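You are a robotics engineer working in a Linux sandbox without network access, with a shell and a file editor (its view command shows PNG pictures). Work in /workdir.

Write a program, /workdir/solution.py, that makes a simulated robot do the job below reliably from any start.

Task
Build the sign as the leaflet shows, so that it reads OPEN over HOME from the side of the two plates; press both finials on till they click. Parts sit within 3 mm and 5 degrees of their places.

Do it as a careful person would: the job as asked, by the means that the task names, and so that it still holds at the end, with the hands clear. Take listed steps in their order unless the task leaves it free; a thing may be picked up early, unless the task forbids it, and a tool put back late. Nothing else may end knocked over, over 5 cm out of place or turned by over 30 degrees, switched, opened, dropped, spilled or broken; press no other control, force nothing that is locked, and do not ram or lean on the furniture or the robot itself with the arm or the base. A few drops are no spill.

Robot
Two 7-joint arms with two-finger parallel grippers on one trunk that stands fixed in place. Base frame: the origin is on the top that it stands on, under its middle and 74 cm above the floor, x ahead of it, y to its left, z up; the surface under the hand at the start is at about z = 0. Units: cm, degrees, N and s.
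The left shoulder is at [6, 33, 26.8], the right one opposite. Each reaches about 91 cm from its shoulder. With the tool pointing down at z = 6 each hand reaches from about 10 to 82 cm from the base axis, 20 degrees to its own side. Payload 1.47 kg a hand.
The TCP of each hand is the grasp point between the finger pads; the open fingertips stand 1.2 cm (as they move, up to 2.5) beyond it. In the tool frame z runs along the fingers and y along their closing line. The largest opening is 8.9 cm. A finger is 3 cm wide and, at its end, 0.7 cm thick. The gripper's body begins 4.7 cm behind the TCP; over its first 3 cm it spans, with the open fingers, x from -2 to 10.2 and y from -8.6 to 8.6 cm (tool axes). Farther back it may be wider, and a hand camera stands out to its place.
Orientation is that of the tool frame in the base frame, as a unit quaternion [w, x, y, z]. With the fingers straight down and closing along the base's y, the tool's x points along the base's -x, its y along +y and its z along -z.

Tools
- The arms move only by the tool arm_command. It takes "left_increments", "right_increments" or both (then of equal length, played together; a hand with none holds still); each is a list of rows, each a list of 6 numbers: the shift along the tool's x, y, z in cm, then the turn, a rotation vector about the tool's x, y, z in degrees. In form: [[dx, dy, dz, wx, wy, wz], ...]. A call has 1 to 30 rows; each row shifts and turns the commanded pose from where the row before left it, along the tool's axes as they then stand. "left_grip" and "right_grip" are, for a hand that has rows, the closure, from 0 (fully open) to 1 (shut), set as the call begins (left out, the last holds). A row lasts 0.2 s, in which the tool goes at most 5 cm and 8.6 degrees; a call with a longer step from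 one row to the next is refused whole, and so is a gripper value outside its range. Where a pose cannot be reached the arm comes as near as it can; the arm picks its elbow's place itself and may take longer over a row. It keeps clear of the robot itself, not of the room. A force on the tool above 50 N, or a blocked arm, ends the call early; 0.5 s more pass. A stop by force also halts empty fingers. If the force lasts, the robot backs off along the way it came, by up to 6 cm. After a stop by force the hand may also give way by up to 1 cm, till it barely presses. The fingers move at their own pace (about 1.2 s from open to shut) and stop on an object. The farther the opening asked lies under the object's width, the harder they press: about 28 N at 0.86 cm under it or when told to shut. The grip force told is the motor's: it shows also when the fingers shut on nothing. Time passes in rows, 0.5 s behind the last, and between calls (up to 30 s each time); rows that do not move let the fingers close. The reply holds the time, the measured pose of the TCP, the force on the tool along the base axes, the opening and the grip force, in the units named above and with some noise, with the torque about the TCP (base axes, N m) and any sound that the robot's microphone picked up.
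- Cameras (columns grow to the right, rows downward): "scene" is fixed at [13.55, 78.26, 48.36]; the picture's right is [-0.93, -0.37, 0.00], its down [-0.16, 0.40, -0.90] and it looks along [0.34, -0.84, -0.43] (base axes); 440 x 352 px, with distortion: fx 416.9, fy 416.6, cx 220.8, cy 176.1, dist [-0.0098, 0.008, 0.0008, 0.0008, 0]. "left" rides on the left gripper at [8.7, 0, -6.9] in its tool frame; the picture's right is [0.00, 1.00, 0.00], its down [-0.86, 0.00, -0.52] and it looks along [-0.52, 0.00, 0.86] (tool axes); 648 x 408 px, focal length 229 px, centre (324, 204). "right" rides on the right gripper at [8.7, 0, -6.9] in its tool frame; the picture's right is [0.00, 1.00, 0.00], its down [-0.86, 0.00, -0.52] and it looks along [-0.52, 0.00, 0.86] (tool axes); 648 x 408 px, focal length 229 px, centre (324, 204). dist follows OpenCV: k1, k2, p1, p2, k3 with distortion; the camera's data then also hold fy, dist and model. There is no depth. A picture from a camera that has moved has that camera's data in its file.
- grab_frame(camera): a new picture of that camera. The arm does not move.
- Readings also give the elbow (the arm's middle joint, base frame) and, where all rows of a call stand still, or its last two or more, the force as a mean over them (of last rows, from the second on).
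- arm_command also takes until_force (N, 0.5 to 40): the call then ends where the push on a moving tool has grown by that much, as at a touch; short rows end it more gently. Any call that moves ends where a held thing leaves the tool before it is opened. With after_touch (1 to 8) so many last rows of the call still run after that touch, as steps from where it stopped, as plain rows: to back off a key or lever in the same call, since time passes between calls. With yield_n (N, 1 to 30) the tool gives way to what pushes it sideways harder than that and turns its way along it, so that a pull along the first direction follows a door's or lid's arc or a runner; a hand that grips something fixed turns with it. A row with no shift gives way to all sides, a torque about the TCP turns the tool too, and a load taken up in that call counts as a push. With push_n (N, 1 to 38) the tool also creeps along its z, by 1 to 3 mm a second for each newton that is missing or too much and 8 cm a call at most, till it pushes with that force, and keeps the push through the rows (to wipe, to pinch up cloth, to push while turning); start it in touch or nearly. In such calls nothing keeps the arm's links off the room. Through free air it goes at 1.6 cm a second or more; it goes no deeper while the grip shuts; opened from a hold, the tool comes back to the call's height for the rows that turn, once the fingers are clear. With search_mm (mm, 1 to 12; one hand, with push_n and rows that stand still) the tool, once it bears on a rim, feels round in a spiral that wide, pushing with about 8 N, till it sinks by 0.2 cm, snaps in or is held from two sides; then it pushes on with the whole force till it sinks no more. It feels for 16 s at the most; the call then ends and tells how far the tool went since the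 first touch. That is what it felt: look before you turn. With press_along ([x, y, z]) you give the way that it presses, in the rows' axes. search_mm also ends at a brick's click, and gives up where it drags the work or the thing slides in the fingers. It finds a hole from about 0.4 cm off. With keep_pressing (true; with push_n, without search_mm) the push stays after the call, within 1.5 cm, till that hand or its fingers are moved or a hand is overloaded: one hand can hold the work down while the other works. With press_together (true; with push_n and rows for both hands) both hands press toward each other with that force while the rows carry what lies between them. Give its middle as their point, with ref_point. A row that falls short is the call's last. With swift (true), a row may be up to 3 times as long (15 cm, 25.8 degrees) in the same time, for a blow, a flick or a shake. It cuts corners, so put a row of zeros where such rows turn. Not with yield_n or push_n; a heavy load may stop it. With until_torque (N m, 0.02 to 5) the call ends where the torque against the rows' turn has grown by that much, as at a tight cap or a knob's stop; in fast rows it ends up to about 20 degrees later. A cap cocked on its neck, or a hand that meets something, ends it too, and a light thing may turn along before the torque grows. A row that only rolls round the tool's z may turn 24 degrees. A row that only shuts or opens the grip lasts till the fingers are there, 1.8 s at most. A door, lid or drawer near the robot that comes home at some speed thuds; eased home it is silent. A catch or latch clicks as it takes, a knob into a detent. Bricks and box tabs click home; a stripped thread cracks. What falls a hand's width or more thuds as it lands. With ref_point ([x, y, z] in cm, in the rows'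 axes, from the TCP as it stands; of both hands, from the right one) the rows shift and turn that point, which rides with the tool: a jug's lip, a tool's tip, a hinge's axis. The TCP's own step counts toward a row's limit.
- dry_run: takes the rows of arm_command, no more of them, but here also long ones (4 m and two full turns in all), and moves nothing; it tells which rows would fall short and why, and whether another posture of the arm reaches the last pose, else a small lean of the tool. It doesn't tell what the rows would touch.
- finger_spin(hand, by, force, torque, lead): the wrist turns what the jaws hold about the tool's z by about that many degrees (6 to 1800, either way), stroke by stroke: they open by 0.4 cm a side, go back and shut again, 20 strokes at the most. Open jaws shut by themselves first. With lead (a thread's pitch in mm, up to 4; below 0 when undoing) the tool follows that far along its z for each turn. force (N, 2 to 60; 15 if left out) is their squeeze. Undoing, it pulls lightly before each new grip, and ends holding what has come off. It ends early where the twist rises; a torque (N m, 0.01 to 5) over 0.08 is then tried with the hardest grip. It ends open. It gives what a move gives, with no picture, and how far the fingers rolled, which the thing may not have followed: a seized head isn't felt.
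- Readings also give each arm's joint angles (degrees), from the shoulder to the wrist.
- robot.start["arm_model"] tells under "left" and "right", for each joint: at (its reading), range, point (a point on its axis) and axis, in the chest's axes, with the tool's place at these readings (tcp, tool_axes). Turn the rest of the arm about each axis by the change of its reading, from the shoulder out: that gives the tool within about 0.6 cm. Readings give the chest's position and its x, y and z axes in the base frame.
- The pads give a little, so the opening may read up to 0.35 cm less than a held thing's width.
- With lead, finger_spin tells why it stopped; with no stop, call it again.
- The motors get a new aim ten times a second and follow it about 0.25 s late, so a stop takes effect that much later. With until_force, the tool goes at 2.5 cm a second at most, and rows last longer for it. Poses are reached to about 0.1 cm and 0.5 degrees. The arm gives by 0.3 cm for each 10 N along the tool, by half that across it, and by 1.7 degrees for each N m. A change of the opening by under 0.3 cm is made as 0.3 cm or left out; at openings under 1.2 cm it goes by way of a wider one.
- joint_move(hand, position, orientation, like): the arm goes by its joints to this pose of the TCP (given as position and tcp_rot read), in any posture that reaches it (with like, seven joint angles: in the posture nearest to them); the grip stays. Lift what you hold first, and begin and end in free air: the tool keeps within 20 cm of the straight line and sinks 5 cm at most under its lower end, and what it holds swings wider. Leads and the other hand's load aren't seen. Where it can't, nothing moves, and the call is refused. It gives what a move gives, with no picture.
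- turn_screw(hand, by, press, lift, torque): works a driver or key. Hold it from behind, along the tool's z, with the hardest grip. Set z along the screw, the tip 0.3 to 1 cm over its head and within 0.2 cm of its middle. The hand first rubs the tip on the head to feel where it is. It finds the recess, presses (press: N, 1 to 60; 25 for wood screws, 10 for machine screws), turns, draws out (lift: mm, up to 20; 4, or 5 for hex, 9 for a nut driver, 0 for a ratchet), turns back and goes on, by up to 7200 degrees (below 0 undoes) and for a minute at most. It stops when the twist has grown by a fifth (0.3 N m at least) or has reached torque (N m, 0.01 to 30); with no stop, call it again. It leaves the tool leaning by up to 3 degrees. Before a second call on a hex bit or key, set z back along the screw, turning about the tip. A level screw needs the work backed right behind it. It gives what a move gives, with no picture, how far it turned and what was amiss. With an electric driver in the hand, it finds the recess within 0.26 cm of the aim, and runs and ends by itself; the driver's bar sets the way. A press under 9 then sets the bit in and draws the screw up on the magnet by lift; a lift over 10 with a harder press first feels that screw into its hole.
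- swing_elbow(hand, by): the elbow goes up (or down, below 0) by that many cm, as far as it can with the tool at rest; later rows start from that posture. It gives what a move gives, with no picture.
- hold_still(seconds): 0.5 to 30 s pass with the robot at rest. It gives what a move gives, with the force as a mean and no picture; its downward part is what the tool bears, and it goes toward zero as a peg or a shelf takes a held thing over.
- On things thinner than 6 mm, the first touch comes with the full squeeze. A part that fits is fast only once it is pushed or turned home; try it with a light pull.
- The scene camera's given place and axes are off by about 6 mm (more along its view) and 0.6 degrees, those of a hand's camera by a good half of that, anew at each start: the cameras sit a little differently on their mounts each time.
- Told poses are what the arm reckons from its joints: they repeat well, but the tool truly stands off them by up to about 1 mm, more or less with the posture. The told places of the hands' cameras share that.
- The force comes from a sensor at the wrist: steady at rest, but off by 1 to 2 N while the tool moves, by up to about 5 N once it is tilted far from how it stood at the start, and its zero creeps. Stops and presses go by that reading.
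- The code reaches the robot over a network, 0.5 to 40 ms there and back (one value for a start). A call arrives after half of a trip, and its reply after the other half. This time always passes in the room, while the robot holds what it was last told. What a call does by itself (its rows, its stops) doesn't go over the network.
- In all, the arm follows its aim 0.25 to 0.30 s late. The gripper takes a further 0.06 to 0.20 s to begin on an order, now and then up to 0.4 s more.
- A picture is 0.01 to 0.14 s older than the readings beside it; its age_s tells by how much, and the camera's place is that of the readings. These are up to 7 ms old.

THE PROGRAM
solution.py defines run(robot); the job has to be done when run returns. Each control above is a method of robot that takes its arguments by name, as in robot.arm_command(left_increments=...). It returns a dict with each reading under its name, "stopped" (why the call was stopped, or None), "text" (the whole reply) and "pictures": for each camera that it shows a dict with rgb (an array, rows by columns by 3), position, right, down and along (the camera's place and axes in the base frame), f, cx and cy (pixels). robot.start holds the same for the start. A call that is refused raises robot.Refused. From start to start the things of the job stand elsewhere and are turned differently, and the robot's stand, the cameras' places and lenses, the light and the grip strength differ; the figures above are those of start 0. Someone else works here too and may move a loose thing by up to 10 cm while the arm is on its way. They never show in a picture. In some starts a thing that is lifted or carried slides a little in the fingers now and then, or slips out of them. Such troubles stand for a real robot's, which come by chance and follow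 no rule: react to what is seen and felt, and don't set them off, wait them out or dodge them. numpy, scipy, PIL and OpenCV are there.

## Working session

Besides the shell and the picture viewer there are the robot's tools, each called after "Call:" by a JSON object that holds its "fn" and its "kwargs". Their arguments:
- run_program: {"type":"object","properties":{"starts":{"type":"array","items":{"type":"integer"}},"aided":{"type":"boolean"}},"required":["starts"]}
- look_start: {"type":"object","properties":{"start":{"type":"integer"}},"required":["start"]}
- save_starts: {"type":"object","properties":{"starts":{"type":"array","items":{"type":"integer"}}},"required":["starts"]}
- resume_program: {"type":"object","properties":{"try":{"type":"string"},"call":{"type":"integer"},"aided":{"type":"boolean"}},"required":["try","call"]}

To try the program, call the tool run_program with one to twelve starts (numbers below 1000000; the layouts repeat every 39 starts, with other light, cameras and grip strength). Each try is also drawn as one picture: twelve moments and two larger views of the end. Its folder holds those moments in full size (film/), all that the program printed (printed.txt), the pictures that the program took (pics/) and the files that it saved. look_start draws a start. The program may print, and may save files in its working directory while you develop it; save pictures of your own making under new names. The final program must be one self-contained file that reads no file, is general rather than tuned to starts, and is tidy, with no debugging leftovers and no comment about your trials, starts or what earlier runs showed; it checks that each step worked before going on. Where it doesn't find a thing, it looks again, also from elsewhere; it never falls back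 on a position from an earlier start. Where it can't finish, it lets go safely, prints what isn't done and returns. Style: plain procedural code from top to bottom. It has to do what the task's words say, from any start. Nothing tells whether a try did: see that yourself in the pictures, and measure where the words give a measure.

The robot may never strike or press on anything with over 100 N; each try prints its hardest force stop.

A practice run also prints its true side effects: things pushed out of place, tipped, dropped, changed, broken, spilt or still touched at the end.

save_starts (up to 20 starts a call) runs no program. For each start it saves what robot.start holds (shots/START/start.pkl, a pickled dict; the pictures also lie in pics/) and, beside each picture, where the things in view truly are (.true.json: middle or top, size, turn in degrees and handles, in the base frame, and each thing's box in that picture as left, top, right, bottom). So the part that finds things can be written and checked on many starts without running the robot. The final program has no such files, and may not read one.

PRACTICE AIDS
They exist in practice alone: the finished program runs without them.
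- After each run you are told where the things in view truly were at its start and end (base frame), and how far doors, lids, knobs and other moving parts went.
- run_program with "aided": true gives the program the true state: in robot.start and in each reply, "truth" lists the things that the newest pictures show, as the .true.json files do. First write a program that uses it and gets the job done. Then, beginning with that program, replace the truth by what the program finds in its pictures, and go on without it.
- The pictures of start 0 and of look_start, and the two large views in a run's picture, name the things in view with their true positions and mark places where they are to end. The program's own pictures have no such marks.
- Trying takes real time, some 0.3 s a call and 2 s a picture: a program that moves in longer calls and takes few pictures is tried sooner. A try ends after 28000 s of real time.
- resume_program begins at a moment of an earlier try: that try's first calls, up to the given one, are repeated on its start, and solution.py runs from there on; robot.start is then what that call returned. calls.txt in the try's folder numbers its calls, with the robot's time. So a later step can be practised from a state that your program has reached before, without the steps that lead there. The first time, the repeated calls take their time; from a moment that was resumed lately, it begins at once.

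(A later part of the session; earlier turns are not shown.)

```bash
cd /workdir && cat src/g_plan.py
```

```text
# ---------------------------------------------------------------- planning

SLOT_DEPTH = 1.6
JAW_PLAY, RELEASE_PLAY = 1.4, 0.6
HARD_GRIP, HARD_CARRY, HARD_PLATE_CARRY = 8, 11, 6
COLUMN_BERTH = 3.5


def holds(kind, upright):
    """Ways to hold a part: closing axis, spot, width, how far the fingertips pass the spot, cost."""
    if kind in GLYPHS:
        return ([(1, (x, 0, 5), GLYPH_THICKNESS, 1.3, 3 * abs(x)) for x in (0, -1.2, 1.2)]
                + [(0, (0, 0, 5), 4.1, 1.7, 4), (0, (0, 0, 2.6), 4.3, 1, 5), (2, (0, 0, 3.45), 6.9, 1, 7)])
    if kind == "post":
        return [(axis, (0, 0, z), 1.8, 1.3, abs(z - 6) / 5) for z in (4.5, 6, 7.8) for axis in (0, 1)]
    if kind == "finial":
        return [(1, BALL, 2 * BALL_RADIUS, 1.3, 0), (2, (0, 0, 1.7), 3.4, 1.3, 3)]
    if kind == "rail":
        return [(axis, (x, 0, 1.1), SIZE[kind][axis], past, abs(x) / 4)
                for x in (0, -6.2, 6.2) for axis, past in ((1, 0.7), (2, 0.0))]
    span = SIZE[kind][0]
    if upright:
        return [(1, (x, 0, 2), 1.6, -0.5, abs(x) / 3) for x in (0, 2 - span / 2, span / 2 - 2)]
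    return ([(1, (x, 0, z), 1.6, 1, 1) for x in (2.5 - span / 2, span / 2 - 2.5) for z in (1.8, 2.6)]
            + [(2, (x, 0, 1.8), 3.6, 1, 1) for x in (0, 3 - span / 2, span / 2 - 3)]
            + [(0, (0, 0, 1.8), span, 1, 4)] * (span + JAW_PLAY < FULL_GAP))


def grips_for(kind, pose):
    """Tool poses that grip a part where it rests, with their widths and costs."""
    found, floor = [], max(0, apply(pose, part_points(kind))[:, 2].min()) + 0.25
    for axis, spot, width, past, cost in holds(kind, pose[2, 2] > 0.9):
        slope = np.arcsin(np.clip(pose[2, axis], -1, 1))
        frame = shift(*apply(pose, spot)) @ turn(z=heading(pose[:3, axis]) - 90) @ turn(x=np.degrees(slope))
        reach = min(past, (frame[2, 3] - floor - (width / 2 + 1.4) * abs(np.sin(slope))) / np.cos(slope))
        if abs(slope) > 0.85 or reach < min(past, -0.45):
            continue
        for lean in (0, 15, -15, 30, -30, 45, -45, 60, -60):
            side = np.sign(lean or 1) * 1.55
            corner = (frame @ shift(side * (1 - abs(lean) / 45), 0, -reach) @ turn(y=lean)
                      @ shift(x=-side, z=fingertip(width)))
            found += [(corner @ DOWN @ turn(z=flip), width, cost + (lean / 35) ** 2 + 3 * abs(slope)) for flip in (0, 180)]
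    if not found:
        return np.zeros((0, 4, 4)), np.zeros(0), np.zeros(0)
    poses, widths, costs = map(np.array, zip(*found))
    body = hand_points(FULL_GAP)[0]
    clear = [distances(apply(each, body[body[:, 2] < -4.6]), part_obstacles(kind, pose)).min() > 0.2 for each in poses]
    costs += 0.5 * np.maximum(7 - distances((poses @ MOUNT)[:, :3, 3], part_obstacles(kind, pose)), 0)
    return poses[clear], widths[clear], costs[clear]


def table_room(poses, width, slack=0.0):
    """The room between the hand's body and the table, or 0 where the fingers would come too low."""
    points, margins = hand_points(round(width, 1))
    heights = placed(poses, points)[..., 2] + slack
    return np.where(heights.min(1) > 0.15, heights[:, margins > 0.4].min(1) - 1, 0)


def approaches(hand, poses, outs, widths, play, obstacles, loads=None):
    """For tool poses and the shifts that lead away from them: the postures at the outer ends and their
    costs. The fingers stand wider than widths by play; loads holds the points of what is carried.
    Once a part is in the hand, a little less room will do."""
    shifts, slack = np.tile(np.eye(4), (len(poses), 1, 1)), 0.3 if state["load"] else 0.0
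    room, spare = np.zeros(len(poses)), np.full(len(poses), COLUMN_BERTH)
    for width in np.unique(widths):
        room[widths == width] = table_room(poses[widths == width], width, slack)
    columns = robot_obstacles()[3::3]
    sunk = 0 if loads is None else np.minimum(distances(loads, obstacles).min(1), 0)
    for share in (0, 0.1, 0.3, 0.6, 1):
        shifts[:, :3, 3] = share * outs
        for width in np.unique(widths[room > 0.1]):
            chosen = (widths == width) & (room > 0.1)
            passing = (shifts @ poses)[chosen]
            room[chosen] = np.minimum(room[chosen], hand_room(passing, width + play, obstacles) + slack / 2)
            if distances(passing[:, :3, 3], columns).min() < 16:
                spare[chosen] = np.minimum(spare[chosen], hand_room(passing, width + play, columns))
        if loads is not None:
            room = np.minimum(room, distances(loads + share * outs[:, None], obstacles).min(1) - sunk + 0.3)
    best, costs, clear = np.zeros((len(poses), 7)), np.full(len(poses), np.inf), np.flatnonzero(room > 0.1)
    if len(clear):
        q, cost = postures(hand, poses[clear])
        index, seed = np.nonzero(np.isfinite(cost))
        if len(index):
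            q, cost, index = q[index, seed], cost[index, seed], clear[index]
            outer, arrived = converge(hand, (shifts @ poses)[index], q)
            arm = np.minimum(*(arm_room(hand, each, 3.0, obstacles + [TABLE]) for each in (q, outer)))
            cost = np.maximum(cost, awkwardness(hand, outer)) + np.where(arrived & (arm > 1), 0, np.inf)
            cost += np.clip(1 - arm / 4, 0, 1) * 2 + np.clip(1 - room[index], 0, 1) * 4 + (COLUMN_BERTH - spare[index]) * 8
            cost += np.maximum(doubt(hand, q, 3.0), doubt(hand, outer, 3.0))
            for i in np.argsort(-cost):
                best[index[i]], costs[index[i]] = outer[i], cost[i]
    return best, costs


def pick_options(part):
    """All grips of a part that a hand can take."""
    kind, pose = part["kind"], part["pose"]
    poses, widths, costs = (np.concatenate([column] * 2) for column in grips_for(kind, pose))
    outs, options = np.tile(UP * 8, (len(poses), 1)), []
    outs[len(poses) // 2:] = -poses[len(poses) // 2:, :3, 2] * 8 + UP
    points = apply(pose, part_points(kind))
    costs[len(poses) // 2:] += 0.3 if points[:, 2].min() < 1 else 6
    for hand in HANDS if len(poses) else ():
        q, cost = approaches(hand, poses, outs, widths, JAW_PLAY, obstacles_for(hand, part, alone=True),
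                             np.tile(points, (len(poses), 1, 1)))
        options += [{"hand": hand, "grip": inv(pose) @ poses[i], "width": widths[i], "out": outs[i], "posture": q[i],
                     "cost": costs[i] + cost[i]} for i in np.flatnonzero(np.isfinite(cost))]
    return options


def put_options(hand, part, grips, widths, goals, rise):
    """For each grip the best of the goal poses: its index, the posture above it and a cost."""
    poses = (goals[None] @ grips[:, None]).reshape(-1, 4, 4)
    q, cost = approaches(hand, poses, np.tile(UP * rise, (len(poses), 1)),
                         np.repeat(widths, len(goals)), RELEASE_PLAY, obstacles_for(hand, part, alone=True))
    cost = cost.reshape(len(grips), -1)
    best = np.arange(len(grips)), cost.argmin(1)
    return best[1], q.reshape(len(grips), -1, 7)[best], cost[best]


def turned_alike(kind, pose):
    count = SYMMETRY.get(kind, 1)
    return np.array([pose @ turn(z=360 * i / count) for i in range(count)])


def lean_cost(poses):
    return (np.degrees(np.arccos(np.clip(-poses[..., 2, 2], -1, 1))) / 40) ** 2


def unfit(pose, width):
    """A first cost of letting go of a part with the tool at this pose."""
    return lean_cost(pose) if table_room(pose[None], width)[0] > 0.1 else np.inf


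def plan_carry(part, options, goals, rise):
    """The best of the options to grip a part for taking it to one of the goal poses, or None."""
    best = None
    for hand in HANDS if len(goals) else ():
        plans = [{**option, "cost": option["cost"] + unfit(goals[0] @ option["grip"], option["width"]) + 0.4 * parked(hand)}
                 for option in options if option["hand"] == hand]
        plans = sorted((plan for plan in plans if np.isfinite(plan["cost"])), key=cost_of)
        for i in range(0, len(plans), 8):
            batch = plans[i:i + 8]
            if batch[0]["cost"] + 0.5 > cost_of(best):
                break
            _, _, costs = put_options(hand, part, np.array([plan["grip"] for plan in batch]),
                                      np.array([plan["width"] for plan in batch]), goals, rise)
            best = min([best] + [{**plan, "cost": plan["cost"] + cost} for plan, cost in zip(batch, costs)], key=cost_of)
    return best


def cost_of(plan):
    return plan["cost"] if plan else np.inf


def open_places(part, rest=None):
    """Poses in which a part can be put down in the open, away from the sign: as it was laid out,
    unless another way to rest is given."""
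    plinth, rest = state["parts"][0]["pose"], rests_of(part["kind"])[0] if rest is None else rest
    cells = np.dstack([GROUND, np.full(GROUND.shape[:2], 1.5)])[::4, ::4].reshape(-1, 3)
    offsets = cells - state["leaflet"][:3, 3]
    cells = cells[(cells[:, 0] > 14) & (offsets[:, 0] < -4) & (offsets[:, 1] > -28) & (offsets[:, 1] < 40)]
    obstacles, sign = obstacles_for("left", part, alone=True), [block(plinth, (-17.5, 17.5), (-5.6, 40), (0, 3))]
    room = np.minimum(distances(cells, obstacles) - min(max(SIZE[part["kind"]]) / 2, 6.5), distances(cells, sign) - 4)
    worth, places = np.minimum(room, 6) - length(cells - plinth[:3, 3]) / 30, []
    while len(places) < 8 * 12 and room[worth.argmax()] > 0.5 and np.isfinite(worth.max()):
        cell = cells[worth.argmax()]
        places += [shift(*cell[:2]) @ turn(z=yaw) @ rest for yaw in range(0, 360, 30)]
        worth[length(cells - cell) < 9] = -np.inf
    points = part_points(part["kind"])
    return np.array([place for place in places if distances(apply(place, points), obstacles).min() > 0.4]).reshape(-1, 4, 4)


def stopovers(part, rest, goals, rise):
    """The places at which a part best rests like this on its way to one of the goal poses, and the
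    cost of carrying it on from there."""
    places = open_places(part, rest)
    grips, widths, costs = grips_for(part["kind"], rest)
    if not (len(places) and len(grips) and len(goals)):
        return places[:0], np.inf
    grips, onward = inv(rest) @ grips, np.full(len(places), np.inf)
    costs = costs + [unfit(goals[0] @ grip, width) for grip, width in zip(grips, widths)]
    likely = np.argsort(costs)[:max(min(340 // len(goals), np.isfinite(costs).sum()), 1)]
    for hand in HANDS:
        totals = costs[likely] + put_options(hand, part, grips[likely], widths[likely], goals, rise)[2]
        for total, i in sorted(zip(totals, likely))[:2]:
            if np.isfinite(total):
                _, picks = approaches(hand, places @ grips[i], np.tile(UP * 8, (len(places), 1)),
                                      np.full(len(places), widths[i]), JAW_PLAY, obstacles_for(hand, part, alone=True))
                onward = np.minimum(onward, total + picks)
    best = np.argsort(onward)[:24]
    return places[best[onward[best] < onward.min() + 3]], onward.min()


def best_stopovers(part, goals, rise):
    """Where to put a part down for a new grip: as it was laid out, or first on another face."""
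    (usual, *others), options = rests_of(part["kind"]), pick_options(part)
    places = stopovers(part, usual, goals, rise)[0]
    choices = [(cost_of(plan_carry(part, options, places, 4)), places)]
    if options and choices[0][0] > 2 * HARD_CARRY:
        for rest in others:
            between, onward = stopovers(part, rest, places, 4)
            choices.append((cost_of(plan_carry(part, options, between, 4)) + onward, between))
    return min(choices, key=lambda choice: choice[0])[1]


def free_pulls(part):
    """The shifts that take a part into the open without running into anything, best first."""
    points, plinth = apply(part["pose"], part_points(part["kind"])) + 0.3 * UP, state["parts"][0]["pose"]
    obstacles = obstacles_for("left", part, alone=True)
    pulls = np.array([(x, y, 0) for reach in (5, 10, 18) for x, y in arc(0, 0, reach, reach)[::2]]) @ plinth[:3, :3].T
    room = distances(points + np.linspace(0, 1, 13)[:, None, None, None] * pulls[:, None], obstacles).min(2)
    clear = room.min(0) > np.minimum(room[0], 0.2) - 0.15
    landed = points[None] * (1, 1, 0) + pulls[:, None] + UP
    worth = np.minimum(distances(landed, obstacles).min(1), 6) + np.minimum(distances(landed, obstacles).mean(1), 6)
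    return pulls[[i for i in np.argsort(length(landed.mean(1) - plinth[:3, 3]) / 8 - worth) if clear[i]]]


def plan_touch(spot, leans, part, stroke):
    """The best way to lower the shut fingertips to a spot and then make a stroke against a part, or None."""
    ways = np.array([turn(z=yaw) @ turn(y=lean) @ turn(z=spin) @ DOWN @ shift(z=-fingertip(0))
                     for yaw in range(0, 360, 30) for lean in leans for spin in ((0, 90, 180, 270) if lean else (0,))])
    ways[:, 2, 3] -= placed(ways, hand_points(0.0)[0])[..., 2].min(1)
    poses, shut, plans = shift(*spot) @ ways, np.zeros(len(ways)), [None]
    for hand in HANDS:
        q, cost = approaches(hand, poses, np.tile(UP * 4, (len(ways), 1)), shut, 0, obstacles_for(hand, alone=True))
        cost += approaches(hand, poses, np.tile(stroke, (len(ways), 1)), shut, 0, obstacles_for(hand, part, alone=True))[1]
        cost += 10 * lean_cost(poses) + 0.4 * parked(hand)
        plans.append({"hand": hand, "posture": q[cost.argmin()], "way": ways[cost.argmin()], "cost": cost.min()})
    return min(plans, key=cost_of)


def pick_cost(part, among):
    """The cost of the best grip of a part, if only these other parts were there."""
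    parts, state["parts"] = state["parts"], among
    cost = min(map(cost_of, pick_options(part)), default=np.inf)
    state["parts"] = parts
    return cost


def shut_in_by(kind, pose):
    """The loose parts that would be hard to take once a part of this kind stands at this pose."""
    sign = state["parts"][:1] + state["seated"]
    return [part for part in loose() if distances(part["pose"][:3, 3], part_obstacles(kind, pose)) < 20
            and pick_cost(part, sign + [{"kind": kind, "pose": pose}]) > max(HARD_GRIP, pick_cost(part, sign) + 1)]


def loose():
    return [part for part in state["parts"][1:] if part["pose"] is not None and "seat" not in part]
```

```bash
cd /workdir && cat src/i_job.py
```

```text
# ---------------------------------------------------------------- handling parts

def holding():
    load = state["load"]
    return abs(gap_of(load["hand"]) - load["width"]) < 0.6 and state["reading"][load["hand"] + "_grasp_force"] > 5


def take(part, plan):
    """Grips a part and lifts it; tells whether it is in the hand."""
    hand, spot = plan["hand"], middle_of(part["kind"], part["pose"])[:3, 3]
    if not go_to(hand, plan["posture"], plan["width"] + JAW_PLAY):
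        return False
    for share in (0.45, 0, None):
        view, short = look(hand), False
        gone = [each for each in loose() if (not still_there(each, view) if each is part else vanished(each, view))]
        if share is not None and not gone:
            goal = moved(part["pose"] @ plan["grip"], share * plan["out"])
            glide(hand, goal, 1.2, **({} if share else {"until_force": 6}))
            if not near(tool(hand), goal, 0.7, 3):
                state["missed"].append((hand, plan["posture"]))
                gone, short = [part] * bool(state["reading"]["stopped"]), True
        if gone or short:
            withdraw(hand)
            if gone:
                find_again(gone, spot, AS_LAID)
            return False
    play(hand, [[0.0] * 6], 0)
    offset = (inv(goal) @ tool(hand))[:3, 3] * (1, 0, 1)
    state["load"] = {"part": part, "kind": part["kind"], "hand": hand, "width": plan["width"], "origin": part["pose"],
                     "pose": inv(plan["grip"] @ shift(*offset)), "astray": False}
    part["pose"] = None
    if holding() and glide(hand, moved(tool(hand), plan["out"]), 1.5) and holding():
        see_held(look(hand))
        if not state["load"]["astray"]:
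            return True
    give_up_load()
    return False


def bring(goals, rise):
    """Carries the held part to above one of the goal poses; gives the index of that pose, or None."""
    load = state["load"]
    for _ in range(2):
        (index,), (posture,), (cost,) = put_options(load["hand"], load["part"], inv(load["pose"])[None],
                                                    np.array([load["width"]]), goals, rise)
        if holding() and np.isfinite(cost) and travel(load["hand"], posture) and holding():
            return index
    return None


def open_hand(pose):
    """Releases the held part, which is then at this pose."""
    load, state["load"] = state["load"], None
    set_gap(load["hand"], load["width"] + RELEASE_PLAY)
    load["part"]["pose"] = pose


def put_down(places, drop=0.0):
    """Sets the held part down at one of these places, or lets it drop that far; tells whether it did."""
    load = state["load"]
    hand, index = load["hand"], bring(shift(z=drop) @ places, 7 if load["astray"] else 4)
    if index is None:
        return False
    see_held(look(hand))
    goal = shift(z=drop) @ places[index] @ inv(load["pose"])
    glide(hand, moved(goal, 1.2 * UP), 0.5, until_force=3)
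    glide(hand, moved(goal, -0.4 * UP), 0.2, until_force=3)
    if not holding():
        return False
    open_hand(places[index])
    withdraw(hand)
    if load["astray"]:
        load["part"]["regrips"] = load["part"].get("regrips", 0) + 1
        find_again([load["part"]], places[index][:3, 3], AS_LAID)
    return True


def give_up_load():
    """Frees the hand: it sets its part down in the open, or where it was, or just below. A part
    that has left the hand in another way is looked for."""
    load = state["load"]
    hand = load["hand"]
    if any(holding() and put_down(np.r_[open_places(load["part"]), load["origin"][None]], drop) for drop in (0, 1.5)):
        return
    if holding():
        glide(hand, moved(tool(hand), -tool(hand)[2, 3] * UP), 0.5, until_force=3)
    spot = tool(hand)[:3, 3]
    open_hand(None)
    withdraw(hand)
    find_again([load["part"]], spot, FALLEN)


def move_over(part, places):
    """Takes a part to one of these places on the table; tells whether there was a way to try."""
    plan = plan_carry(part, pick_options(part), places, 4)
    if plan and take(part, plan) and not put_down(places):
        give_up_load()
    return plan is not None


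def clear_round(part):
    """Moves the nearest loose neighbour of a part away; tells whether there was a way to try."""
    points = apply(part["pose"], part_points(part["kind"]))
    gaps = [(distances(points, part_obstacles(each["kind"], each["pose"])).min(), each)
            for each in loose() if each is not part]
    return any(move_over(each, open_places(each)) for gap, each in sorted(gaps, key=lambda pair: pair[0]) if gap < 8)


def shove(part):
    """Pushes a part that can't be gripped where it lies into the open; tells whether there was a way to try."""
    points = apply(part["pose"], part_points(part["kind"]))
    middle = np.r_[points.mean(0)[:2], max(points[:, 2].min(), 0) + 0.5]
    for pull in free_pulls(part):
        way = unit(pull)
        behind = middle + way * (((points - middle) @ way).min() - 2.2)
        plan = plan_touch(behind, (0, 20, 40), part, pull + 1.2 * way)
        if plan and go_to(hand := plan["hand"], plan["posture"], 0):
            if glide(hand, shift(*behind) @ plan["way"], 0.5, until_force=4):
                glide(hand, moved(tool(hand), pull + 1.2 * way), 0.5, until_force=6)
            withdraw(hand)
            find_again([part], middle + pull, FALLEN)
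            return True
    return False


def roll_over(rail):
    """Turns the fallen rail about its length and lets it go, so that it tips onto its next face. Tells
    whether there was a way to try."""
    rest = resting("rail", turn(x=40 if abs(rail["pose"][2, 2]) < 0.5 else 115))
    if not any(move_over(rail, shift(z=drop) @ open_places(rail, rest)) for drop in (0.5, 2, 3.5)):
        return False
    if rail["pose"] is not None:
        find_again([rail], rail["pose"][:3, 3], FALLEN)
    return True


# ---------------------------------------------------------------- seating parts

# A part may stop this far above its seat and drop the rest of the way. A plate goes in leaning, which
# keeps the hand off the rail.
LEEWAY, PLATE_LEAN = 0.7, 20
# Where a part is tried in turn: along the pads and across them.
PROBES = np.array([(0, 0), (1, 0), (-1, 0), (0, 1), (0, -1), (1, 1), (-1, -1), (1, -1), (-1, 1), (2, 0), (-2, 0)]) * (0.16, 0.13)


def base_in_sight(base, clear=True):
    """Takes a new picture and gives the pose of the base, or None. While the held part stands clear
    of the base's edges, its place in the hand is noted too."""
    load = state["load"]
    view = look(load["hand"])
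    if not holding():
        return None
    if clear:
        see_held(view)
    return see_base(base, view, part_obstacles(load["kind"], view["tool"] @ load["pose"]))


def above(hand, goal):
    return tool(hand)[2, 3] - goal[2, 3]


def feel_in(step, entry):
    """Lowers the held part into its seat. Where it meets the rim, it is lifted and tried a little to
    one side. Tells whether it got there, or None if the seat doesn't show."""
    load, depth = state["load"], step["depth"]
    hand = load["hand"]
    for height in (1.3, 0.4, 0.2):
        shown = base_in_sight(step["base"], height > 1)
        if shown is None or load["astray"]:
            return None
        goal = shown @ entry @ inv(load["pose"])
        glide(hand, moved(goal, (depth + height) * UP), 0.5, until_force=5)
    across = unit(goal[:3, 1] * (1, 1, 0))
    for i, probe in enumerate(PROBES @ (np.cross(across, UP), across)):
        if i:
            glide(hand, moved(tool(hand), max(0.3, depth + 0.25 - above(hand, goal)) * UP), 0.5)
            glide(hand, moved(goal, probe + above(hand, goal) * UP), 0.5)
        glide(hand, moved(goal, probe - 0.4 * UP), 0.15, until_force=8)
        if not holding() or above(hand, goal) < LEEWAY:
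            return holding()
        if not i and load["kind"] != "finial" and note_touch(above(hand, goal) - depth + 0.04):
            break
    return False


def note_touch(early):
    """A slide along the line of sight hardly shows in a picture, but the held part then meets a rim
    this much early or late. Tells whether that has changed what is known of its place in the hand."""
    load = state["load"]
    pose = tool(load["hand"])
    sight = unit(apply(load["pose"], (0, 0, FOOT)) - MOUNT[:3, 3])
    slid = 0.27 < abs(early) < 0.9 and sight @ pose[2, :3] < -0.45
    if slid:
        load["pose"] = moved(load["pose"], -early * sight / (sight @ pose[2, :3]))
    load["astray"] = early >= 0.9
    return slid or load["astray"]


def feel_into_groove(step, entry):
    """Lowers one end of the held plate into its slot, slides it up to the end of the slot and lowers
    the other end. Tells whether it got there, or None if the slot doesn't show."""
    load = state["load"]
    hand, end = load["hand"], shift(SIZE[load["kind"]][0] / 2)
    level = inv(step["entry"]) @ entry
    rolled = end @ turn(y=np.degrees(0.4 / end[0, 3])) @ inv(end) @ level
    for height in (1.8, 1.0):
        shown = base_in_sight(step["base"], height > 1)
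        if shown is None or load["astray"]:
            return None
        place, grip = shown @ step["entry"], inv(load["pose"])
        glide(hand, moved(place @ shift(-0.45) @ rolled @ grip, height * UP), 0.5)
    start = moved(place @ shift(-0.45) @ rolled @ grip, 0.1 * UP)
    if not glide(hand, start, 0.2, until_force=4):
        return False
    glide(hand, moved(start, 0.8 * place[:3, 0]), 0.05, until_force=3)
    along = shift((tool(hand) - start)[:3, 3] @ place[:3, 0] - 0.45)
    glide(hand, moved(place @ along @ level @ grip, 0.1 * UP), 0.1, until_force=4)
    wedged = shown @ shift(0, -0.18, -0.12) @ step["entry"] @ along @ turn(x=-4) @ level @ grip
    glide(hand, moved(wedged, -0.1 * UP), 0.05, until_force=6)
    return holding() and above(hand, wedged) < 0.2


def feel_onto_pins(step, entry):
    """Lowers the held rail onto the posts. It hides them, so they are seen from both sides beforehand.
    Sliding would only drag the loose posts along, so it is lifted between tries. Tells whether it
    got there, or None if the posts don't show."""
    load, plinth, depth = state["load"], step["base"], step["depth"]
    hand, start, sights = load["hand"], tool(load["hand"]), []
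    for side in (1, -1):
        aside = moved(start, side * 7 * plinth["pose"][:3, 1])
        if hand_room(aside[None], gap_of(hand), obstacles_for(hand))[0] > 1 and glide(hand, aside, 2.0):
            sights.append(base_in_sight(plinth))
    sights = [pose for pose in sights if pose is not None]
    glide(hand, start, 2.0)
    if not sights:
        return None
    seat = halfway(sights[0], sights[-1]) @ entry
    misses = [shift(x, y) for x, y in [(0, 0)] + arc(0, 0, 0.2, 0.2)[::6]] + [turn(z=0.6), turn(z=-0.6)]
    for miss in misses + [shift(x, y) for x, y in arc(0, 0, 0.35, 0.35)[::3]]:
        if not holding():
            break
        see_held(look(hand))
        goal = seat @ miss @ inv(load["pose"])
        glide(hand, moved(goal, (depth + 0.4) * UP), 0.5)
        moment = np.array(state["reading"][hand + "_moment"])
        if (glide(hand, moved(goal, (depth - 0.6) * UP), 0.2, until_force=3)
                and abs((state["reading"][hand + "_moment"] - moment) @ seat[:3, 1]) < 0.15):
            glide(hand, moved(goal, -0.4 * UP), 0.2, until_force=8)
            if above(hand, goal) < LEEWAY:
                return holding()
        glide(hand, moved(tool(hand), (depth + 0.9 - above(hand, goal)) * UP), 0.5)
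    return False


def tip_upright(hand, plinth):
    """Pushes a plate that leans in its slot upright with the front finger, so that it drops in. The
    hand leans further as it does so, which keeps it off the rail."""
    tips = shift(*apply(tool(hand), (0, 0, fingertip(gap_of(hand)))))
    axes = tips @ turn(z=heading(plinth[:3, 0]))
    front = apply(inv(plinth), tips[:3, 3])[1] - gap_of(hand) / 2 * np.cos(np.radians(PLATE_LEAN + 7))
    glide(hand, axes @ shift(0, PLATE_Y - 0.9 - front, -0.1) @ turn(x=11) @ inv(axes) @ tool(hand), 0.1, until_force=4)


def press(part, force):
    """Presses on the top of a seated part with the shut fingers."""
    top = (0, 0, SIZE[part["kind"]][2])
    plan = plan_touch(apply(part["pose"], top) + 0.6 * UP, (0, 15), part, -0.8 * UP)
    if plan and go_to(hand := plan["hand"], plan["posture"], 0):
        see_base(part["base"], look(hand), [])
        goal = shift(*apply(part["pose"], top)) @ plan["way"]
        glide(hand, moved(goal, 1.7 * UP), 1.0)
        glide(hand, moved(goal, -1.5 * UP), 0.15, until_force=force)
        glide(hand, moved(goal, 5 * UP), 1.0)


def insert(step):
    """Puts the held part into its seat; gives that seat if the part left the hand there, else None."""
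    load, base = state["load"], step["base"]
    hand, kind = load["hand"], load["kind"]
    for _ in range(3):
        index = bring(step_goals(step), step["depth"] + 2.5)
        if index is None:
            return None
        entry, seat = (turned_alike(kind, step[name])[index] for name in ("entry", "seat"))
        entered = (feel_onto_pins if kind == "rail" else feel_into_groove if kind in PLATE_X else feel_in)(step, entry)
        if entered or not holding():
            if entered and kind == "finial":
                glide(hand, moved(tool(hand), -UP), 0.1, until_force=25)
            open_hand(base["pose"] @ seat)
            if entered and kind in PLATE_X:
                tip_upright(hand, base["pose"])
            withdraw(hand)
            return seat
        glide(hand, moved(tool(hand), UP * (10 if entered is None else 2.5)), 1.0)
        if load["astray"] or entered is None and not find_sign([look(hand)]):
            return None
    return None


def confirm(part, base, seat, hand):
    """Looks at a part that was just put in, if need be from other sides. Notes it as seated if it
    is, and else finds out where it is."""
    kind = part["kind"]
    views = [] if kind in GLYPHS else [look(hand)]
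    for azimuth in (60, 120, None):
        if views and sits(part, base, seat, views[-1]):
            part.update(base=base, seat=seat, pose=base["pose"] @ seat)
            state["seated"].append(part)
            return True
        if azimuth:
            views += visit([viewpoint(middle_of(kind, part["pose"])[:3, 3], heading(base["pose"][:3, 0]) + azimuth,
                                      12, 15, (0, -25, 25))])
    views, cover = views or [look(hand)], cover_for(part)
    tilt = 100 / max(SIZE[kind])
    tilts = [np.eye(4), turn(x=20), turn(x=-20)] + [turn(y=k * tilt) for k in (-2, -1, 1, 2)]
    poses = [refine(kind, moved(part["pose"], height * UP) @ each, views, ANYHOW, reaches=(8, 6, 4, 3, 2, 2), cover=cover)
             for height in (0, 0.8, 1.6) for each in tilts]
    part["pose"] = max(poses, key=lambda pose: match(kind, pose, views, cover))
    if match(kind, part["pose"], views, cover)[1] < LEAST_MATCH[COLOUR[kind]] + 0.1:
        find_again([part], part["pose"][:3, 3], FALLEN)
    return False


# ---------------------------------------------------------------- the job

def leaflet_steps():
    """For each step: the part, the base that takes it and its seat there; the pose in which it is
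    let go and how deep it has gone in by then."""
    plinth, rail = state["parts"][:2]
    row = shift(0, ROW_Y, SIZE["plinth"][2] - SLOT_DEPTH)
    top = shift(z=SIZE["rail"][2])
    pin = SIZE["post"][2] - SHOULDER
    steps = [(kind, plinth, row @ shift(x), SLOT_DEPTH) for kind, x in zip("HOME", LETTER_X)]
    steps += [("post", plinth, row @ shift(x), SLOT_DEPTH) for x in POST_X]
    steps += [("rail", plinth, row @ shift(z=SHOULDER), pin)]
    steps += [("finial", rail, top @ shift(x), pin - top[2, 3]) for x in POST_X]
    steps += [(kind, rail, top @ shift(x, 0, -SLOT_DEPTH), SLOT_DEPTH) for kind, x in zip("OPEN", LETTER_X)]
    steps = [{"kind": kind, "base": base, "seat": seat, "entry": seat, "depth": depth} for kind, base, seat, depth in steps]
    return steps + [{"kind": kind, "base": plinth, "seat": shift(x, PLATE_Y, row[2, 3]), "depth": 0.5,
                     "entry": shift(x, PLATE_Y + 0.25, 2.77) @ turn(x=PLATE_LEAN)} for kind, x in PLATE_X.items()]


def step_goals(step):
    return turned_alike(step["kind"], step["base"]["pose"] @ step["entry"])


def attempt(step):
    """Makes one move towards a step of the leaflet: gives the part if that seated it, False if
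    there is more to try, and None if nothing can be done."""
    kind, goals, rise = step["kind"], step_goals(step), step["depth"] + 2.5
    if not any(part["kind"] == kind for part in loose()):
        return False if look_all_over([part for part in lost() if part["kind"] == kind], [], (FALLEN, PROPPED)) else None
    shut_in = shut_in_by(kind, step["base"]["pose"] @ step["seat"])
    parts = [part for part in shut_in if part["kind"] == kind] or [part for part in loose() if part["kind"] == kind]
    plan, part = min(((plan_carry(part, pick_options(part), goals, rise), part) for part in parts),
                     key=lambda pair: cost_of(pair[0]))
    if any(move_over(each, open_places(each)) or clear_round(each) for each in shut_in if each is not part):
        return False
    fallen = COLOUR[kind] != "blue" and part["pose"][2, 2] < 0.97
    hard = cost_of(plan) > (HARD_PLATE_CARRY if kind in PLATE_X else HARD_CARRY) and not part.get("stopped_over")
    if kind == "rail" and part["pose"][2, 2] < 0.7:
        return False if roll_over(part) or clear_round(part) or shove(part) else None
    if plan is None or fallen or hard:
        part["stopped_over"] = True
        if move_over(part, best_stopovers(part, goals, rise)):
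            return False
    if plan is None:
        return False if clear_round(part) or shove(part) else None
    if not take(part, plan):
        return False
    seat = insert(step)
    if seat is None:
        give_up_load()
        return False
    return confirm(part, step["base"], seat, plan["hand"]) and part


def build(step):
    """Does one step of the leaflet; tells whether it is done."""
    clicks = state["clicks"]
    for _ in range(10):
        part = attempt(step)
        if part is not False:
            break
    if part and step["kind"] == "finial":
        for force in (30, 40):
            if state["clicks"] == clicks:
                press(part, force)
        return state["clicks"] > clicks
    return bool(part)


def run(robot):
    kinds = ["plinth", "rail", "day", "time", "post", "post", "finial", "finial", *"HOMEOPEN"]
    state.update(robot=robot, reading=robot.start, arm_model=robot.start["arm_model"],
                 chest=np.array(robot.start["chest position"]), leaflet=None, sides=(-44, 46),
                 parts=[{"kind": kind, "pose": None, "traces": []} for kind in kinds], seated=[], load=None, missed=[], clicks=0,
                 dice=np.random.default_rng(0), aimed=dict.fromkeys(HANDS, np.eye(4)),
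                 camera_error=dict.fromkeys(HANDS, np.eye(4)), bias=dict.fromkeys(HANDS, np.zeros(3)))
    steps = leaflet_steps()
    if survey():
        while steps and build(steps[0]):
            steps.pop(0)
        for hand in sorted(HANDS, key=parked):
            park(hand)
    print("Not done: " + ", ".join(step["kind"] for step in steps) if steps else "The sign is built.")
```

```bash
cd /workdir && cat src/d_find.py
```

```text
# ---------------------------------------------------------------- finding parts

CELL = 0.5
GROUND = np.stack(np.meshgrid(np.arange(-12, 80, CELL), np.arange(-100, 75, CELL), indexing="ij"), -1)
LEAST_MATCH = {"white": 0.33, "wood": 0.45, "red": 0.42, "green": 0.42, "blue": 0.42}
ON_TABLE = np.array([1.5, 1.5, 0, 0, 0, 6])
ANYHOW = np.array([0.6, 0.6, 0.6, 10.0, 10.0, 6.0])
AS_LAID, FALLEN, PROPPED = range(3)


def known():
    return [part for part in state["parts"] if part["pose"] is not None]


def colour_map(view, colour):
    """How much each pixel looks like a part of this colour. White parts show by their edges."""
    if colour not in view["colours"]:
        view["colours"][colour] = np.int16(likeness(view, colour) * PACKING)
    return view["colours"][colour]


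def likeness(view, colour):
    tone = np.log(smooth(view) + 4)
    red, green, blue = (tone - np.median(tone[::4, ::4], (0, 1))).transpose(2, 0, 1)
    redness, blueness = red - green, blue - green
    purple = redness + 0.5 * blueness
    if colour == "white":
        neutral = np.clip((0.25 - np.hypot(purple * 2, blueness)) * 12, 0, 1)
        return cv2.GaussianBlur(length(view["fine"] / PACKING) * cv2.erode(neutral, np.ones((3, 3))), (0, 0), 2) * 2
    margin = {"red": purple - 0.2, "green": -purple - 0.17,
              "blue": np.minimum(blueness - 0.15 * green - 0.25, 0.2 - abs(purple)),
              "wood": np.minimum(-blueness - 0.16, 0.2 - abs(purple))}[colour]
    return np.clip(0.5 + margin * 10, 0, 1)


def behind_leaflet(view, points):
    if state["leaflet"] is None:
        return np.zeros(points.shape[:-1], bool)
    face = inv(state["leaflet"] @ turn(x=-LEAFLET_LEAN))
    eye, points = apply(face, view["told"][:3, 3]), apply(face, points)
    crossing = eye + (points - eye) * (eye[1] / (eye[1] - np.maximum(points[..., 1:2], 0.1)))
    return (points[..., 1] > 0) & (abs(crossing[..., 0]) < 21.5) & (crossing[..., 2] < LEAFLET_FACE + 1)


def unexplained(view):
    """A copy of a view without the leaflet's print and the edges of the parts whose places are known."""
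    camera, (rows, columns) = camera_of(view), view["free"].shape
    pixels = np.stack(np.meshgrid(np.arange(1.5, columns, 4), np.arange(1.5, rows, 4)), -1)
    rays = np.dstack([(pixels - view["centre"]) / view["f"], np.ones(pixels.shape[:2])]) @ camera[:3, :3].T
    ends = camera[:3, 3] + rays * camera[2, 3] / np.maximum(-rays[..., 2:], 0.05)
    keep = cv2.erode(cv2.resize(np.uint8(~behind_leaflet(view, ends)), (columns, rows)), np.ones((5, 5)))
    for part in known():
        points, directions = seen_outline(view, part["kind"], part["pose"])
        strokes, depth = project(view, points[:, None] + directions[:, None] * [[-0.3], [0.3]])
        cv2.polylines(keep, list(np.int32(np.round(strokes[depth.min(1) > 3]))), False, 0, 4)
    fine = view["fine"] * keep[..., None]
    return {**view, "fine": fine, "coarse": cv2.GaussianBlur(fine, (0, 0), 1.5), "colours": {}}


def votes(views, colour, height):
    """A plan of the table that tells where the views agree on a colour at this height."""
    cells = np.dstack([GROUND, np.full(GROUND.shape[:2], height)])
    total, weights = np.zeros(GROUND.shape[:2]), 0.2 / 40 ** 2
    for view in views:
        pixels, depth = project(view, cells)
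        weight = (in_sight(view, pixels, depth) & ~behind_leaflet(view, cells)) / length(cells - view["told"][:3, 3]) ** 2
        total, weights = total + weight * sample(colour_map(view, colour), pixels), weights + weight
    return np.float32(total / weights)


def resting(kind, rotation):
    """The pose of a part that lies like this with its middle over the origin."""
    low = apply(rotation, edges_of(kind)[:, 0] if kind in GLYPHS else part_points(kind))[:, 2].min()
    if kind == "finial":
        low = min(apply(rotation, BALL)[2] - BALL_RADIUS, 0 if rotation[2, 2] > 0.9 else np.inf)
    return shift(*-apply(rotation, UP * SIZE[kind][2] / 2)[:2], -low) @ rotation


def rests_of(kind, manner=FALLEN):
    """The ways in which a part can lie: as the kit is laid out, on any face, or else on the plinth
    or propped up by something."""
    if kind in ("post", "finial"):
        faces = [turn(y=90 if kind == "post" else 85), np.eye(4)]
        slants = [turn(y=angle) for angle in (45, 60, 75, 105, 120, 135) if kind == "post"]
    else:
        flat = 91.7 if kind in GLYPHS else 90
        faces = [np.eye(4), turn(x=flat), turn(x=180), turn(x=-flat), turn(y=90), turn(y=-90)]
        slants = [rotation for angle in range(0, 360, 18) if angle % 90
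                  for rotation in (turn(x=angle), turn(y=angle), turn(y=angle) @ turn(x=90))]
    if kind == "rail":
        faces = faces[:3]
        slants = [turn(y=angle) @ face for angle in (-12, -6, 6, 12) for face in faces] + [turn(x=30), turn(x=60)]
    rests = [resting(kind, rotation) for rotation in faces]
    if manner == PROPPED:
        return [shift(z=SIZE["plinth"][2]) @ rest for rest in rests] + [resting(kind, rotation) for rotation in slants]
    return rests if manner == FALLEN else rests[:1]


def likely_spots(plan, kind, rest, count, preference=1.0):
    """Places and headings at which the part's footprint stands out in a plan of votes."""
    extent = np.ptp(apply(rest, part_points(kind)), axis=0)[:2]
    half = int(length(extent) / 2 / CELL) + 6
    x, y = np.mgrid[-half:half + 1, -half:half + 1] * CELL
    yaws = np.arange(0, 180, 3 if extent.max() > 20 else 10)
    fits = []
    for c, s in zip(np.cos(np.radians(yaws)), np.sin(np.radians(yaws))):
        beyond = np.maximum(abs(c * x + s * y) - extent[0] / 2, abs(c * y - s * x) - extent[1] / 2)
        core, ring = beyond < 0.1, (beyond > 1) & (beyond < 2.5)
        fits.append(cv2.filter2D(plan, -1, core / core.sum() - 0.8 * ring / ring.sum()))
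    best, which, spots = np.max(fits, 0), np.argmax(fits, 0), []
    best *= (best > 0.12) * preference
    while len(spots) < count and best.max() > 0:
        i = np.unravel_index(best.argmax(), best.shape)
        spots.append(shift(*GROUND[i]) @ turn(z=yaws[which[i]]))
        best[length(GROUND - GROUND[i]) < max(2.6, extent.max() / 3)] = 0
    return spots


def nearest_views(views, point, count):
    """The closest views that show a point."""
    showing = [view for view in views
               if in_sight(view, *project(view, point[None]))[0] and not behind_leaflet(view, point) and distances(
                   np.linspace(view["told"][:3, 3], point, 20), robot_obstacles()).min() > 0]
    return sorted(showing, key=lambda view: length(view["told"][:3, 3] - point))[:count]


def agreement(view, kind, pose, layer, slides=np.zeros((1, 2)), cover=(), axes=np.eye(3)[:2], crosswise=False):
    """How many pixels of the model's outline lie on edges that run the same way, for each slide of
    the model along the axes; and how many are in sight. crosswise counts only level edges."""
    points, directions = seen_outline(view, kind, pose, cover)
    pixels, depth = project(view, points)
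    along = project(view, points + 0.4 * directions)[0] - pixels
    weight = length(along) * in_sight(view, pixels, depth) * (unit(along)[:, 0] ** 2 if crosswise else 1)
    rates = np.stack([project(view, points + axis)[0] - project(view, points - axis)[0]
                      for axis in axes / 2]).reshape(len(axes), -1)
    grain = sample(view[layer], pixels + (slides @ rates).reshape(len(slides), -1, 2))
    wanted = grain_across(unit(along)) * weight[:, None]
    return grain.reshape(len(slides), -1) @ wanted.ravel(), weight.sum()


def match(kind, pose, views, cover=()):
    """The evidence for a part at this pose, and the share of its outline that is borne out."""
    found, sought = np.sum([np.hstack(agreement(view, kind, pose, "fine", cover=cover)) for view in views], 0)
    return found - 0.3 * sought, found / (sought + 20)


def search(kind, spot, rest, views, span, step, spread=ON_TABLE):
    """The best poses of a part near a spot, one each way round, after a coarse search."""
    steps = np.arange(-span, span + 0.1, step)
    slides = np.stack(np.meshgrid(steps, steps), -1).reshape(-1, 2)
    size = np.ptp(apply(rest, part_points(kind))[:, :2], axis=0).max()
    yaws = np.arange(0, 180, 12) if size < 8 else np.arange(-3, 4) * 55 / size
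    one_sided = SYMMETRY.get(kind) != 2 or rest[2, 2] < 0.9
    if one_sided:
        yaws = np.r_[yaws, yaws + 180]
    tried = []
    for yaw in yaws:
        pose = spot @ turn(z=yaw) @ rest
        found, sought = map(sum, zip(*(agreement(view, kind, pose, "coarse", slides) for view in views)))
        tried.append((found.max() - 0.15 * sought, yaw, moved(pose, (*slides[found.argmax()], 0))))
    tried.sort(key=lambda entry: -entry[0])
    rivals = [entry for entry in tried if one_sided and abs((entry[1] - tried[0][1]) % 360 - 180) < 60]
    poses = [refine(kind, entry[2], views, spread, middle_of(kind, entry[2])) for entry in tried[:1] + rivals[:1]]
    return sorted(({"kind": kind, "pose": pose, "match": match(kind, pose, views)} for pose in poses),
                  key=lambda find: -find["match"][0])


def middle_of(kind, pose):
    return shift(*apply(pose, (0, 0, SIZE[kind][2] / 2)))


def camera_shift(views):
    """The shift of a camera on its mount that best lays the open fingers' outline on its pictures."""
    grain = cv2.GaussianBlur(grain_map(sum(map(smooth, views)) / len(views)), (0, 0), 1.5)
    shifts = np.mgrid[-0.9:0.91:0.1, -0.9:0.91:0.1, -1.6:1.61:0.2].reshape(3, -1).T
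    rows = finger_outline()
    ends = [apply(inv(MOUNT), rows[:, 0] + k * rows[:, 1]) - shifts[:, None] for k in (0, 0.1)]
    pixels, ahead = (p[..., :2] / p[..., 2:] * views[0]["f"] + views[0]["centre"] for p in ends)
    return shifts[(sample(grain, pixels) * grain_across(unit(ahead - pixels))).sum((1, 2)).argmax()]


def calibrate(views):
    """Fits the cameras' places on their mounts to the open fingers and to the plinth."""
    spread, total = np.r_[np.tile((0.3, 0.3, 0.6, 0.4, 0.4, 0.4), 2), ON_TABLE], np.zeros(18)
    for i, hand in enumerate(HANDS):
        total[6 * i:6 * i + 3] = camera_shift([view for view in views if view["hand"] == hand])
        state["camera_error"][hand] = twist(total[6 * i:6 * i + 6])
    plinth = state["parts"][0]
    find_sign(nearest_views(views, plinth["pose"][:3, 3] + 3 * UP, 6))
    for reach in np.repeat((8, 5, 3, 2, 1.5), 3):
        state["camera_error"] = {"left": twist(total[:6]), "right": twist(total[6:12])}
        rows, frame = [], shift(*plinth["pose"][:3, 3])
        for view in views:
            found = finger_edges(view, min(reach, 3)), model_edges(view, "plinth", plinth["pose"], reach)
            for on_plinth, (points, distance, rate, weight) in enumerate(found):
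                rates = np.zeros((len(points), 3, 6))
                rates[:, HANDS.index(view["hand"])] = -rates_for(camera_of(view), points, rate)
                rates[:, 2] = on_plinth * rates_for(frame, points, rate)
                rows.append((rates.reshape(-1, 18), distance, weight))
        total[12:] = 0
        total += solve(*(np.concatenate(column) for column in zip(*rows)), reach, spread, total)
        plinth["pose"] = frame @ twist(total[12:]) @ inv(frame) @ plinth["pose"]
    for view in views:
        mask_gripper(view)
    rough, state["leaflet"] = state["leaflet"], None
    leaflet, share = find_leaflet(views, plinth["pose"])
    state["leaflet"] = leaflet if share > LEAST_MATCH["white"] else rough


def find_leaflet(views, plinth):
    """The leaflet stands somewhere behind the plinth and faces the robot."""
    steps = np.arange(-1.6, 1.7, 0.4)
    slides, tried = np.stack(np.meshgrid(steps, steps), -1).reshape(-1, 2), []
    views = nearest_views(views, plinth[:3, 3] + (16, 0, 3), 5) or views
    for x in np.arange(10, 35, 3.5):
        for y in np.arange(-14, 15, 3.5):
            for yaw in np.arange(-96, -83, 2):
                pose = shift(*plinth[:2, 3] + (x, y)) @ turn(z=yaw)
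                found = sum(agreement(view, "leaflet", pose, "coarse", slides)[0] for view in views)
                tried.append((np.max(found), moved(pose, (*slides[np.argmax(found)], 0))))
    pose = refine("leaflet", max(tried, key=lambda entry: entry[0])[1], views, ON_TABLE, reaches=(8, 6, 4, 3, 2))
    return pose, match("leaflet", pose, views)[1]


def tint(kind, pose, views):
    """How much of the part's colour the views show along its middle."""
    if COLOUR[kind] == "white":
        return 1.0
    width, _, height = SIZE[kind]
    share = np.linspace(-1, 1, 9)[:, None]
    points = apply(pose, {"post": 4.7 * UP + share * 4 * UP, "finial": BALL + share * 0.8 * UP}.get(
        kind, 0.9 * height * UP + share * (0.45 * width, 0, 0)))
    shown = np.concatenate([sample(colour_map(view, COLOUR[kind]), pixels)[in_sight(view, pixels, depth)]
                            for view in views for pixels, depth in [project(view, points)]])
    return shown.sum() / (len(shown) + 1)


def fits_near(kinds, spot, rest, views, spread):
    """The best fits of each of these like-sized kinds near a spot."""
    views = nearest_views(views, middle_of(kinds[0], spot @ rest)[:3, 3], 5)
    if not views:
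        return []
    first = search(kinds[0], spot, rest, views[:4], 3.0, 0.5)[0]
    if first["match"][1] < 0.6 * LEAST_MATCH[COLOUR[kinds[0]]]:
        return []
    finds = [find for kind in kinds for find in search(kind, first["pose"] @ inv(rest), rest, views, 1.8, 0.36, spread)]
    return [find for find in finds if find["match"][1] > LEAST_MATCH[COLOUR[find["kind"]]]
            and tint(find["kind"], find["pose"], views) > 0.4]


def overlap(a, b):
    points = apply(a["pose"], part_points(a["kind"]))
    return distances(points, part_obstacles(b["kind"], b["pose"])).min() < -0.4


def likelihood(parts, manner):
    """For each cell of the table, how likely one of these lost parts is there. A fallen letter is only
    sought near its last place, as much else is white."""
    far = 0.0 if manner and parts[0]["kind"] in GLYPHS else 0.4
    if not all(part["traces"] for part in parts):
        return np.ones(GROUND.shape[:2])
    away = np.min([length(GROUND - spot[:2]) for part in parts for spot in part["traces"]], 0)
    return np.where(away < 28, far + (1 - far) * np.exp(-(away / 18) ** 2), far)


def free_votes(views, colour, on_plinth):
    """The votes for a colour on the free table, or on the plinth."""
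    plinth, level = state["parts"][0], on_plinth * SIZE["plinth"][2]
    plan = votes(views, colour, level + (1.8 if colour == "white" else 1.3))
    cells = np.dstack([GROUND, np.full(plan.shape, level + 1.3)])
    taken = robot_obstacles() + room_obstacles()[:2] + cover_for(None)
    plan[distances(cells, taken) < (1.2 if colour == "white" else 0.2)] = 0
    plan[(GROUND[..., 0] < -3) | (abs(GROUND[..., 1] - state["leaflet"][1, 3] - 2) > 50)] = 0
    return plan * (distances(cells, part_obstacles("plinth", plinth["pose"])) < 4) if on_plinth else plan


def locate(parts, views, manner):
    """Looks for parts that are alike in colour and size; sets the poses of those it finds, and gives them."""
    if not parts:
        return []
    kinds = sorted({part["kind"] for part in parts})
    white, views = kinds[0] in GLYPHS, [unexplained(view) for view in views]
    plans, kept, nearness = {}, [], likelihood(parts, manner)
    for rest in rests_of(kinds[0], manner):
        raised = apply(rest, part_points(kinds[0]))[:, 2].min() > 2
        if raised not in plans:
            plans[raised] = free_votes(views, COLOUR[kinds[0]], raised)
        count = len(parts) + ((22, 4, 1) if white else (2, 2, 1))[manner]
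        for spot in likely_spots(plans[raised], kinds[0], turn(x=90) if white and manner else rest, count, nearness):
            sure = [finds[0] for finds in kept if finds[0]["match"][1] > 0.48]
            if white and manner == AS_LAID and (len(sure) >= len(parts) or any(
                    length(spot[:3, 3] - find["pose"][:3, 3]) < 3.2 for find in sure)):
                continue
            finds = [find for find in fits_near(kinds, spot, rest, views, ANYHOW if manner == PROPPED else ON_TABLE)
                     if not any(overlap(find, part) for part in known())]
            if finds:
                kept = best_apart(kept + [sorted(finds, key=lambda find: -find["match"][0])])
    assign(parts, kept[:len(parts)])
    return [part for part in parts if part["pose"] is not None]


def best_apart(spots):
    """Of lists of rival fits, the best ones that don't overlap, best first. A rail's plain faces fit
    wherever its slotted one does, so rails go by evidence instead of share."""
    kept = []
    for finds in sorted(spots, key=lambda finds: -finds[0]["match"][finds[0]["kind"] != "rail"]):
        if not any(overlap(finds[0], rival[0]) for rival in kept):
            kept.append(finds)
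    return kept


def assign(parts, spots):
    """Shares out spots among parts so that the evidence is greatest. Notes for each how much better
    than the least it matches, and by how much it leads its rivals."""
    best = [[next((find for find in finds if find["kind"] == part["kind"]), None) for finds in spots] for part in parts]
    evidence = np.array([[find["match"][0] if find else -1e6 for find in row] for row in best])
    for i, j in zip(*linear_sum_assignment(-evidence.reshape(len(parts), -1))):
        if best[i][j]:
            rivals = [find["match"][0] for find in spots[j] if find is not best[i][j]]
            parts[i].update(pose=best[i][j]["pose"], lead=evidence[i, j] - max(rivals, default=-999),
                            excess=best[i][j]["match"][1] - LEAST_MATCH[COLOUR[parts[i]["kind"]]])
```

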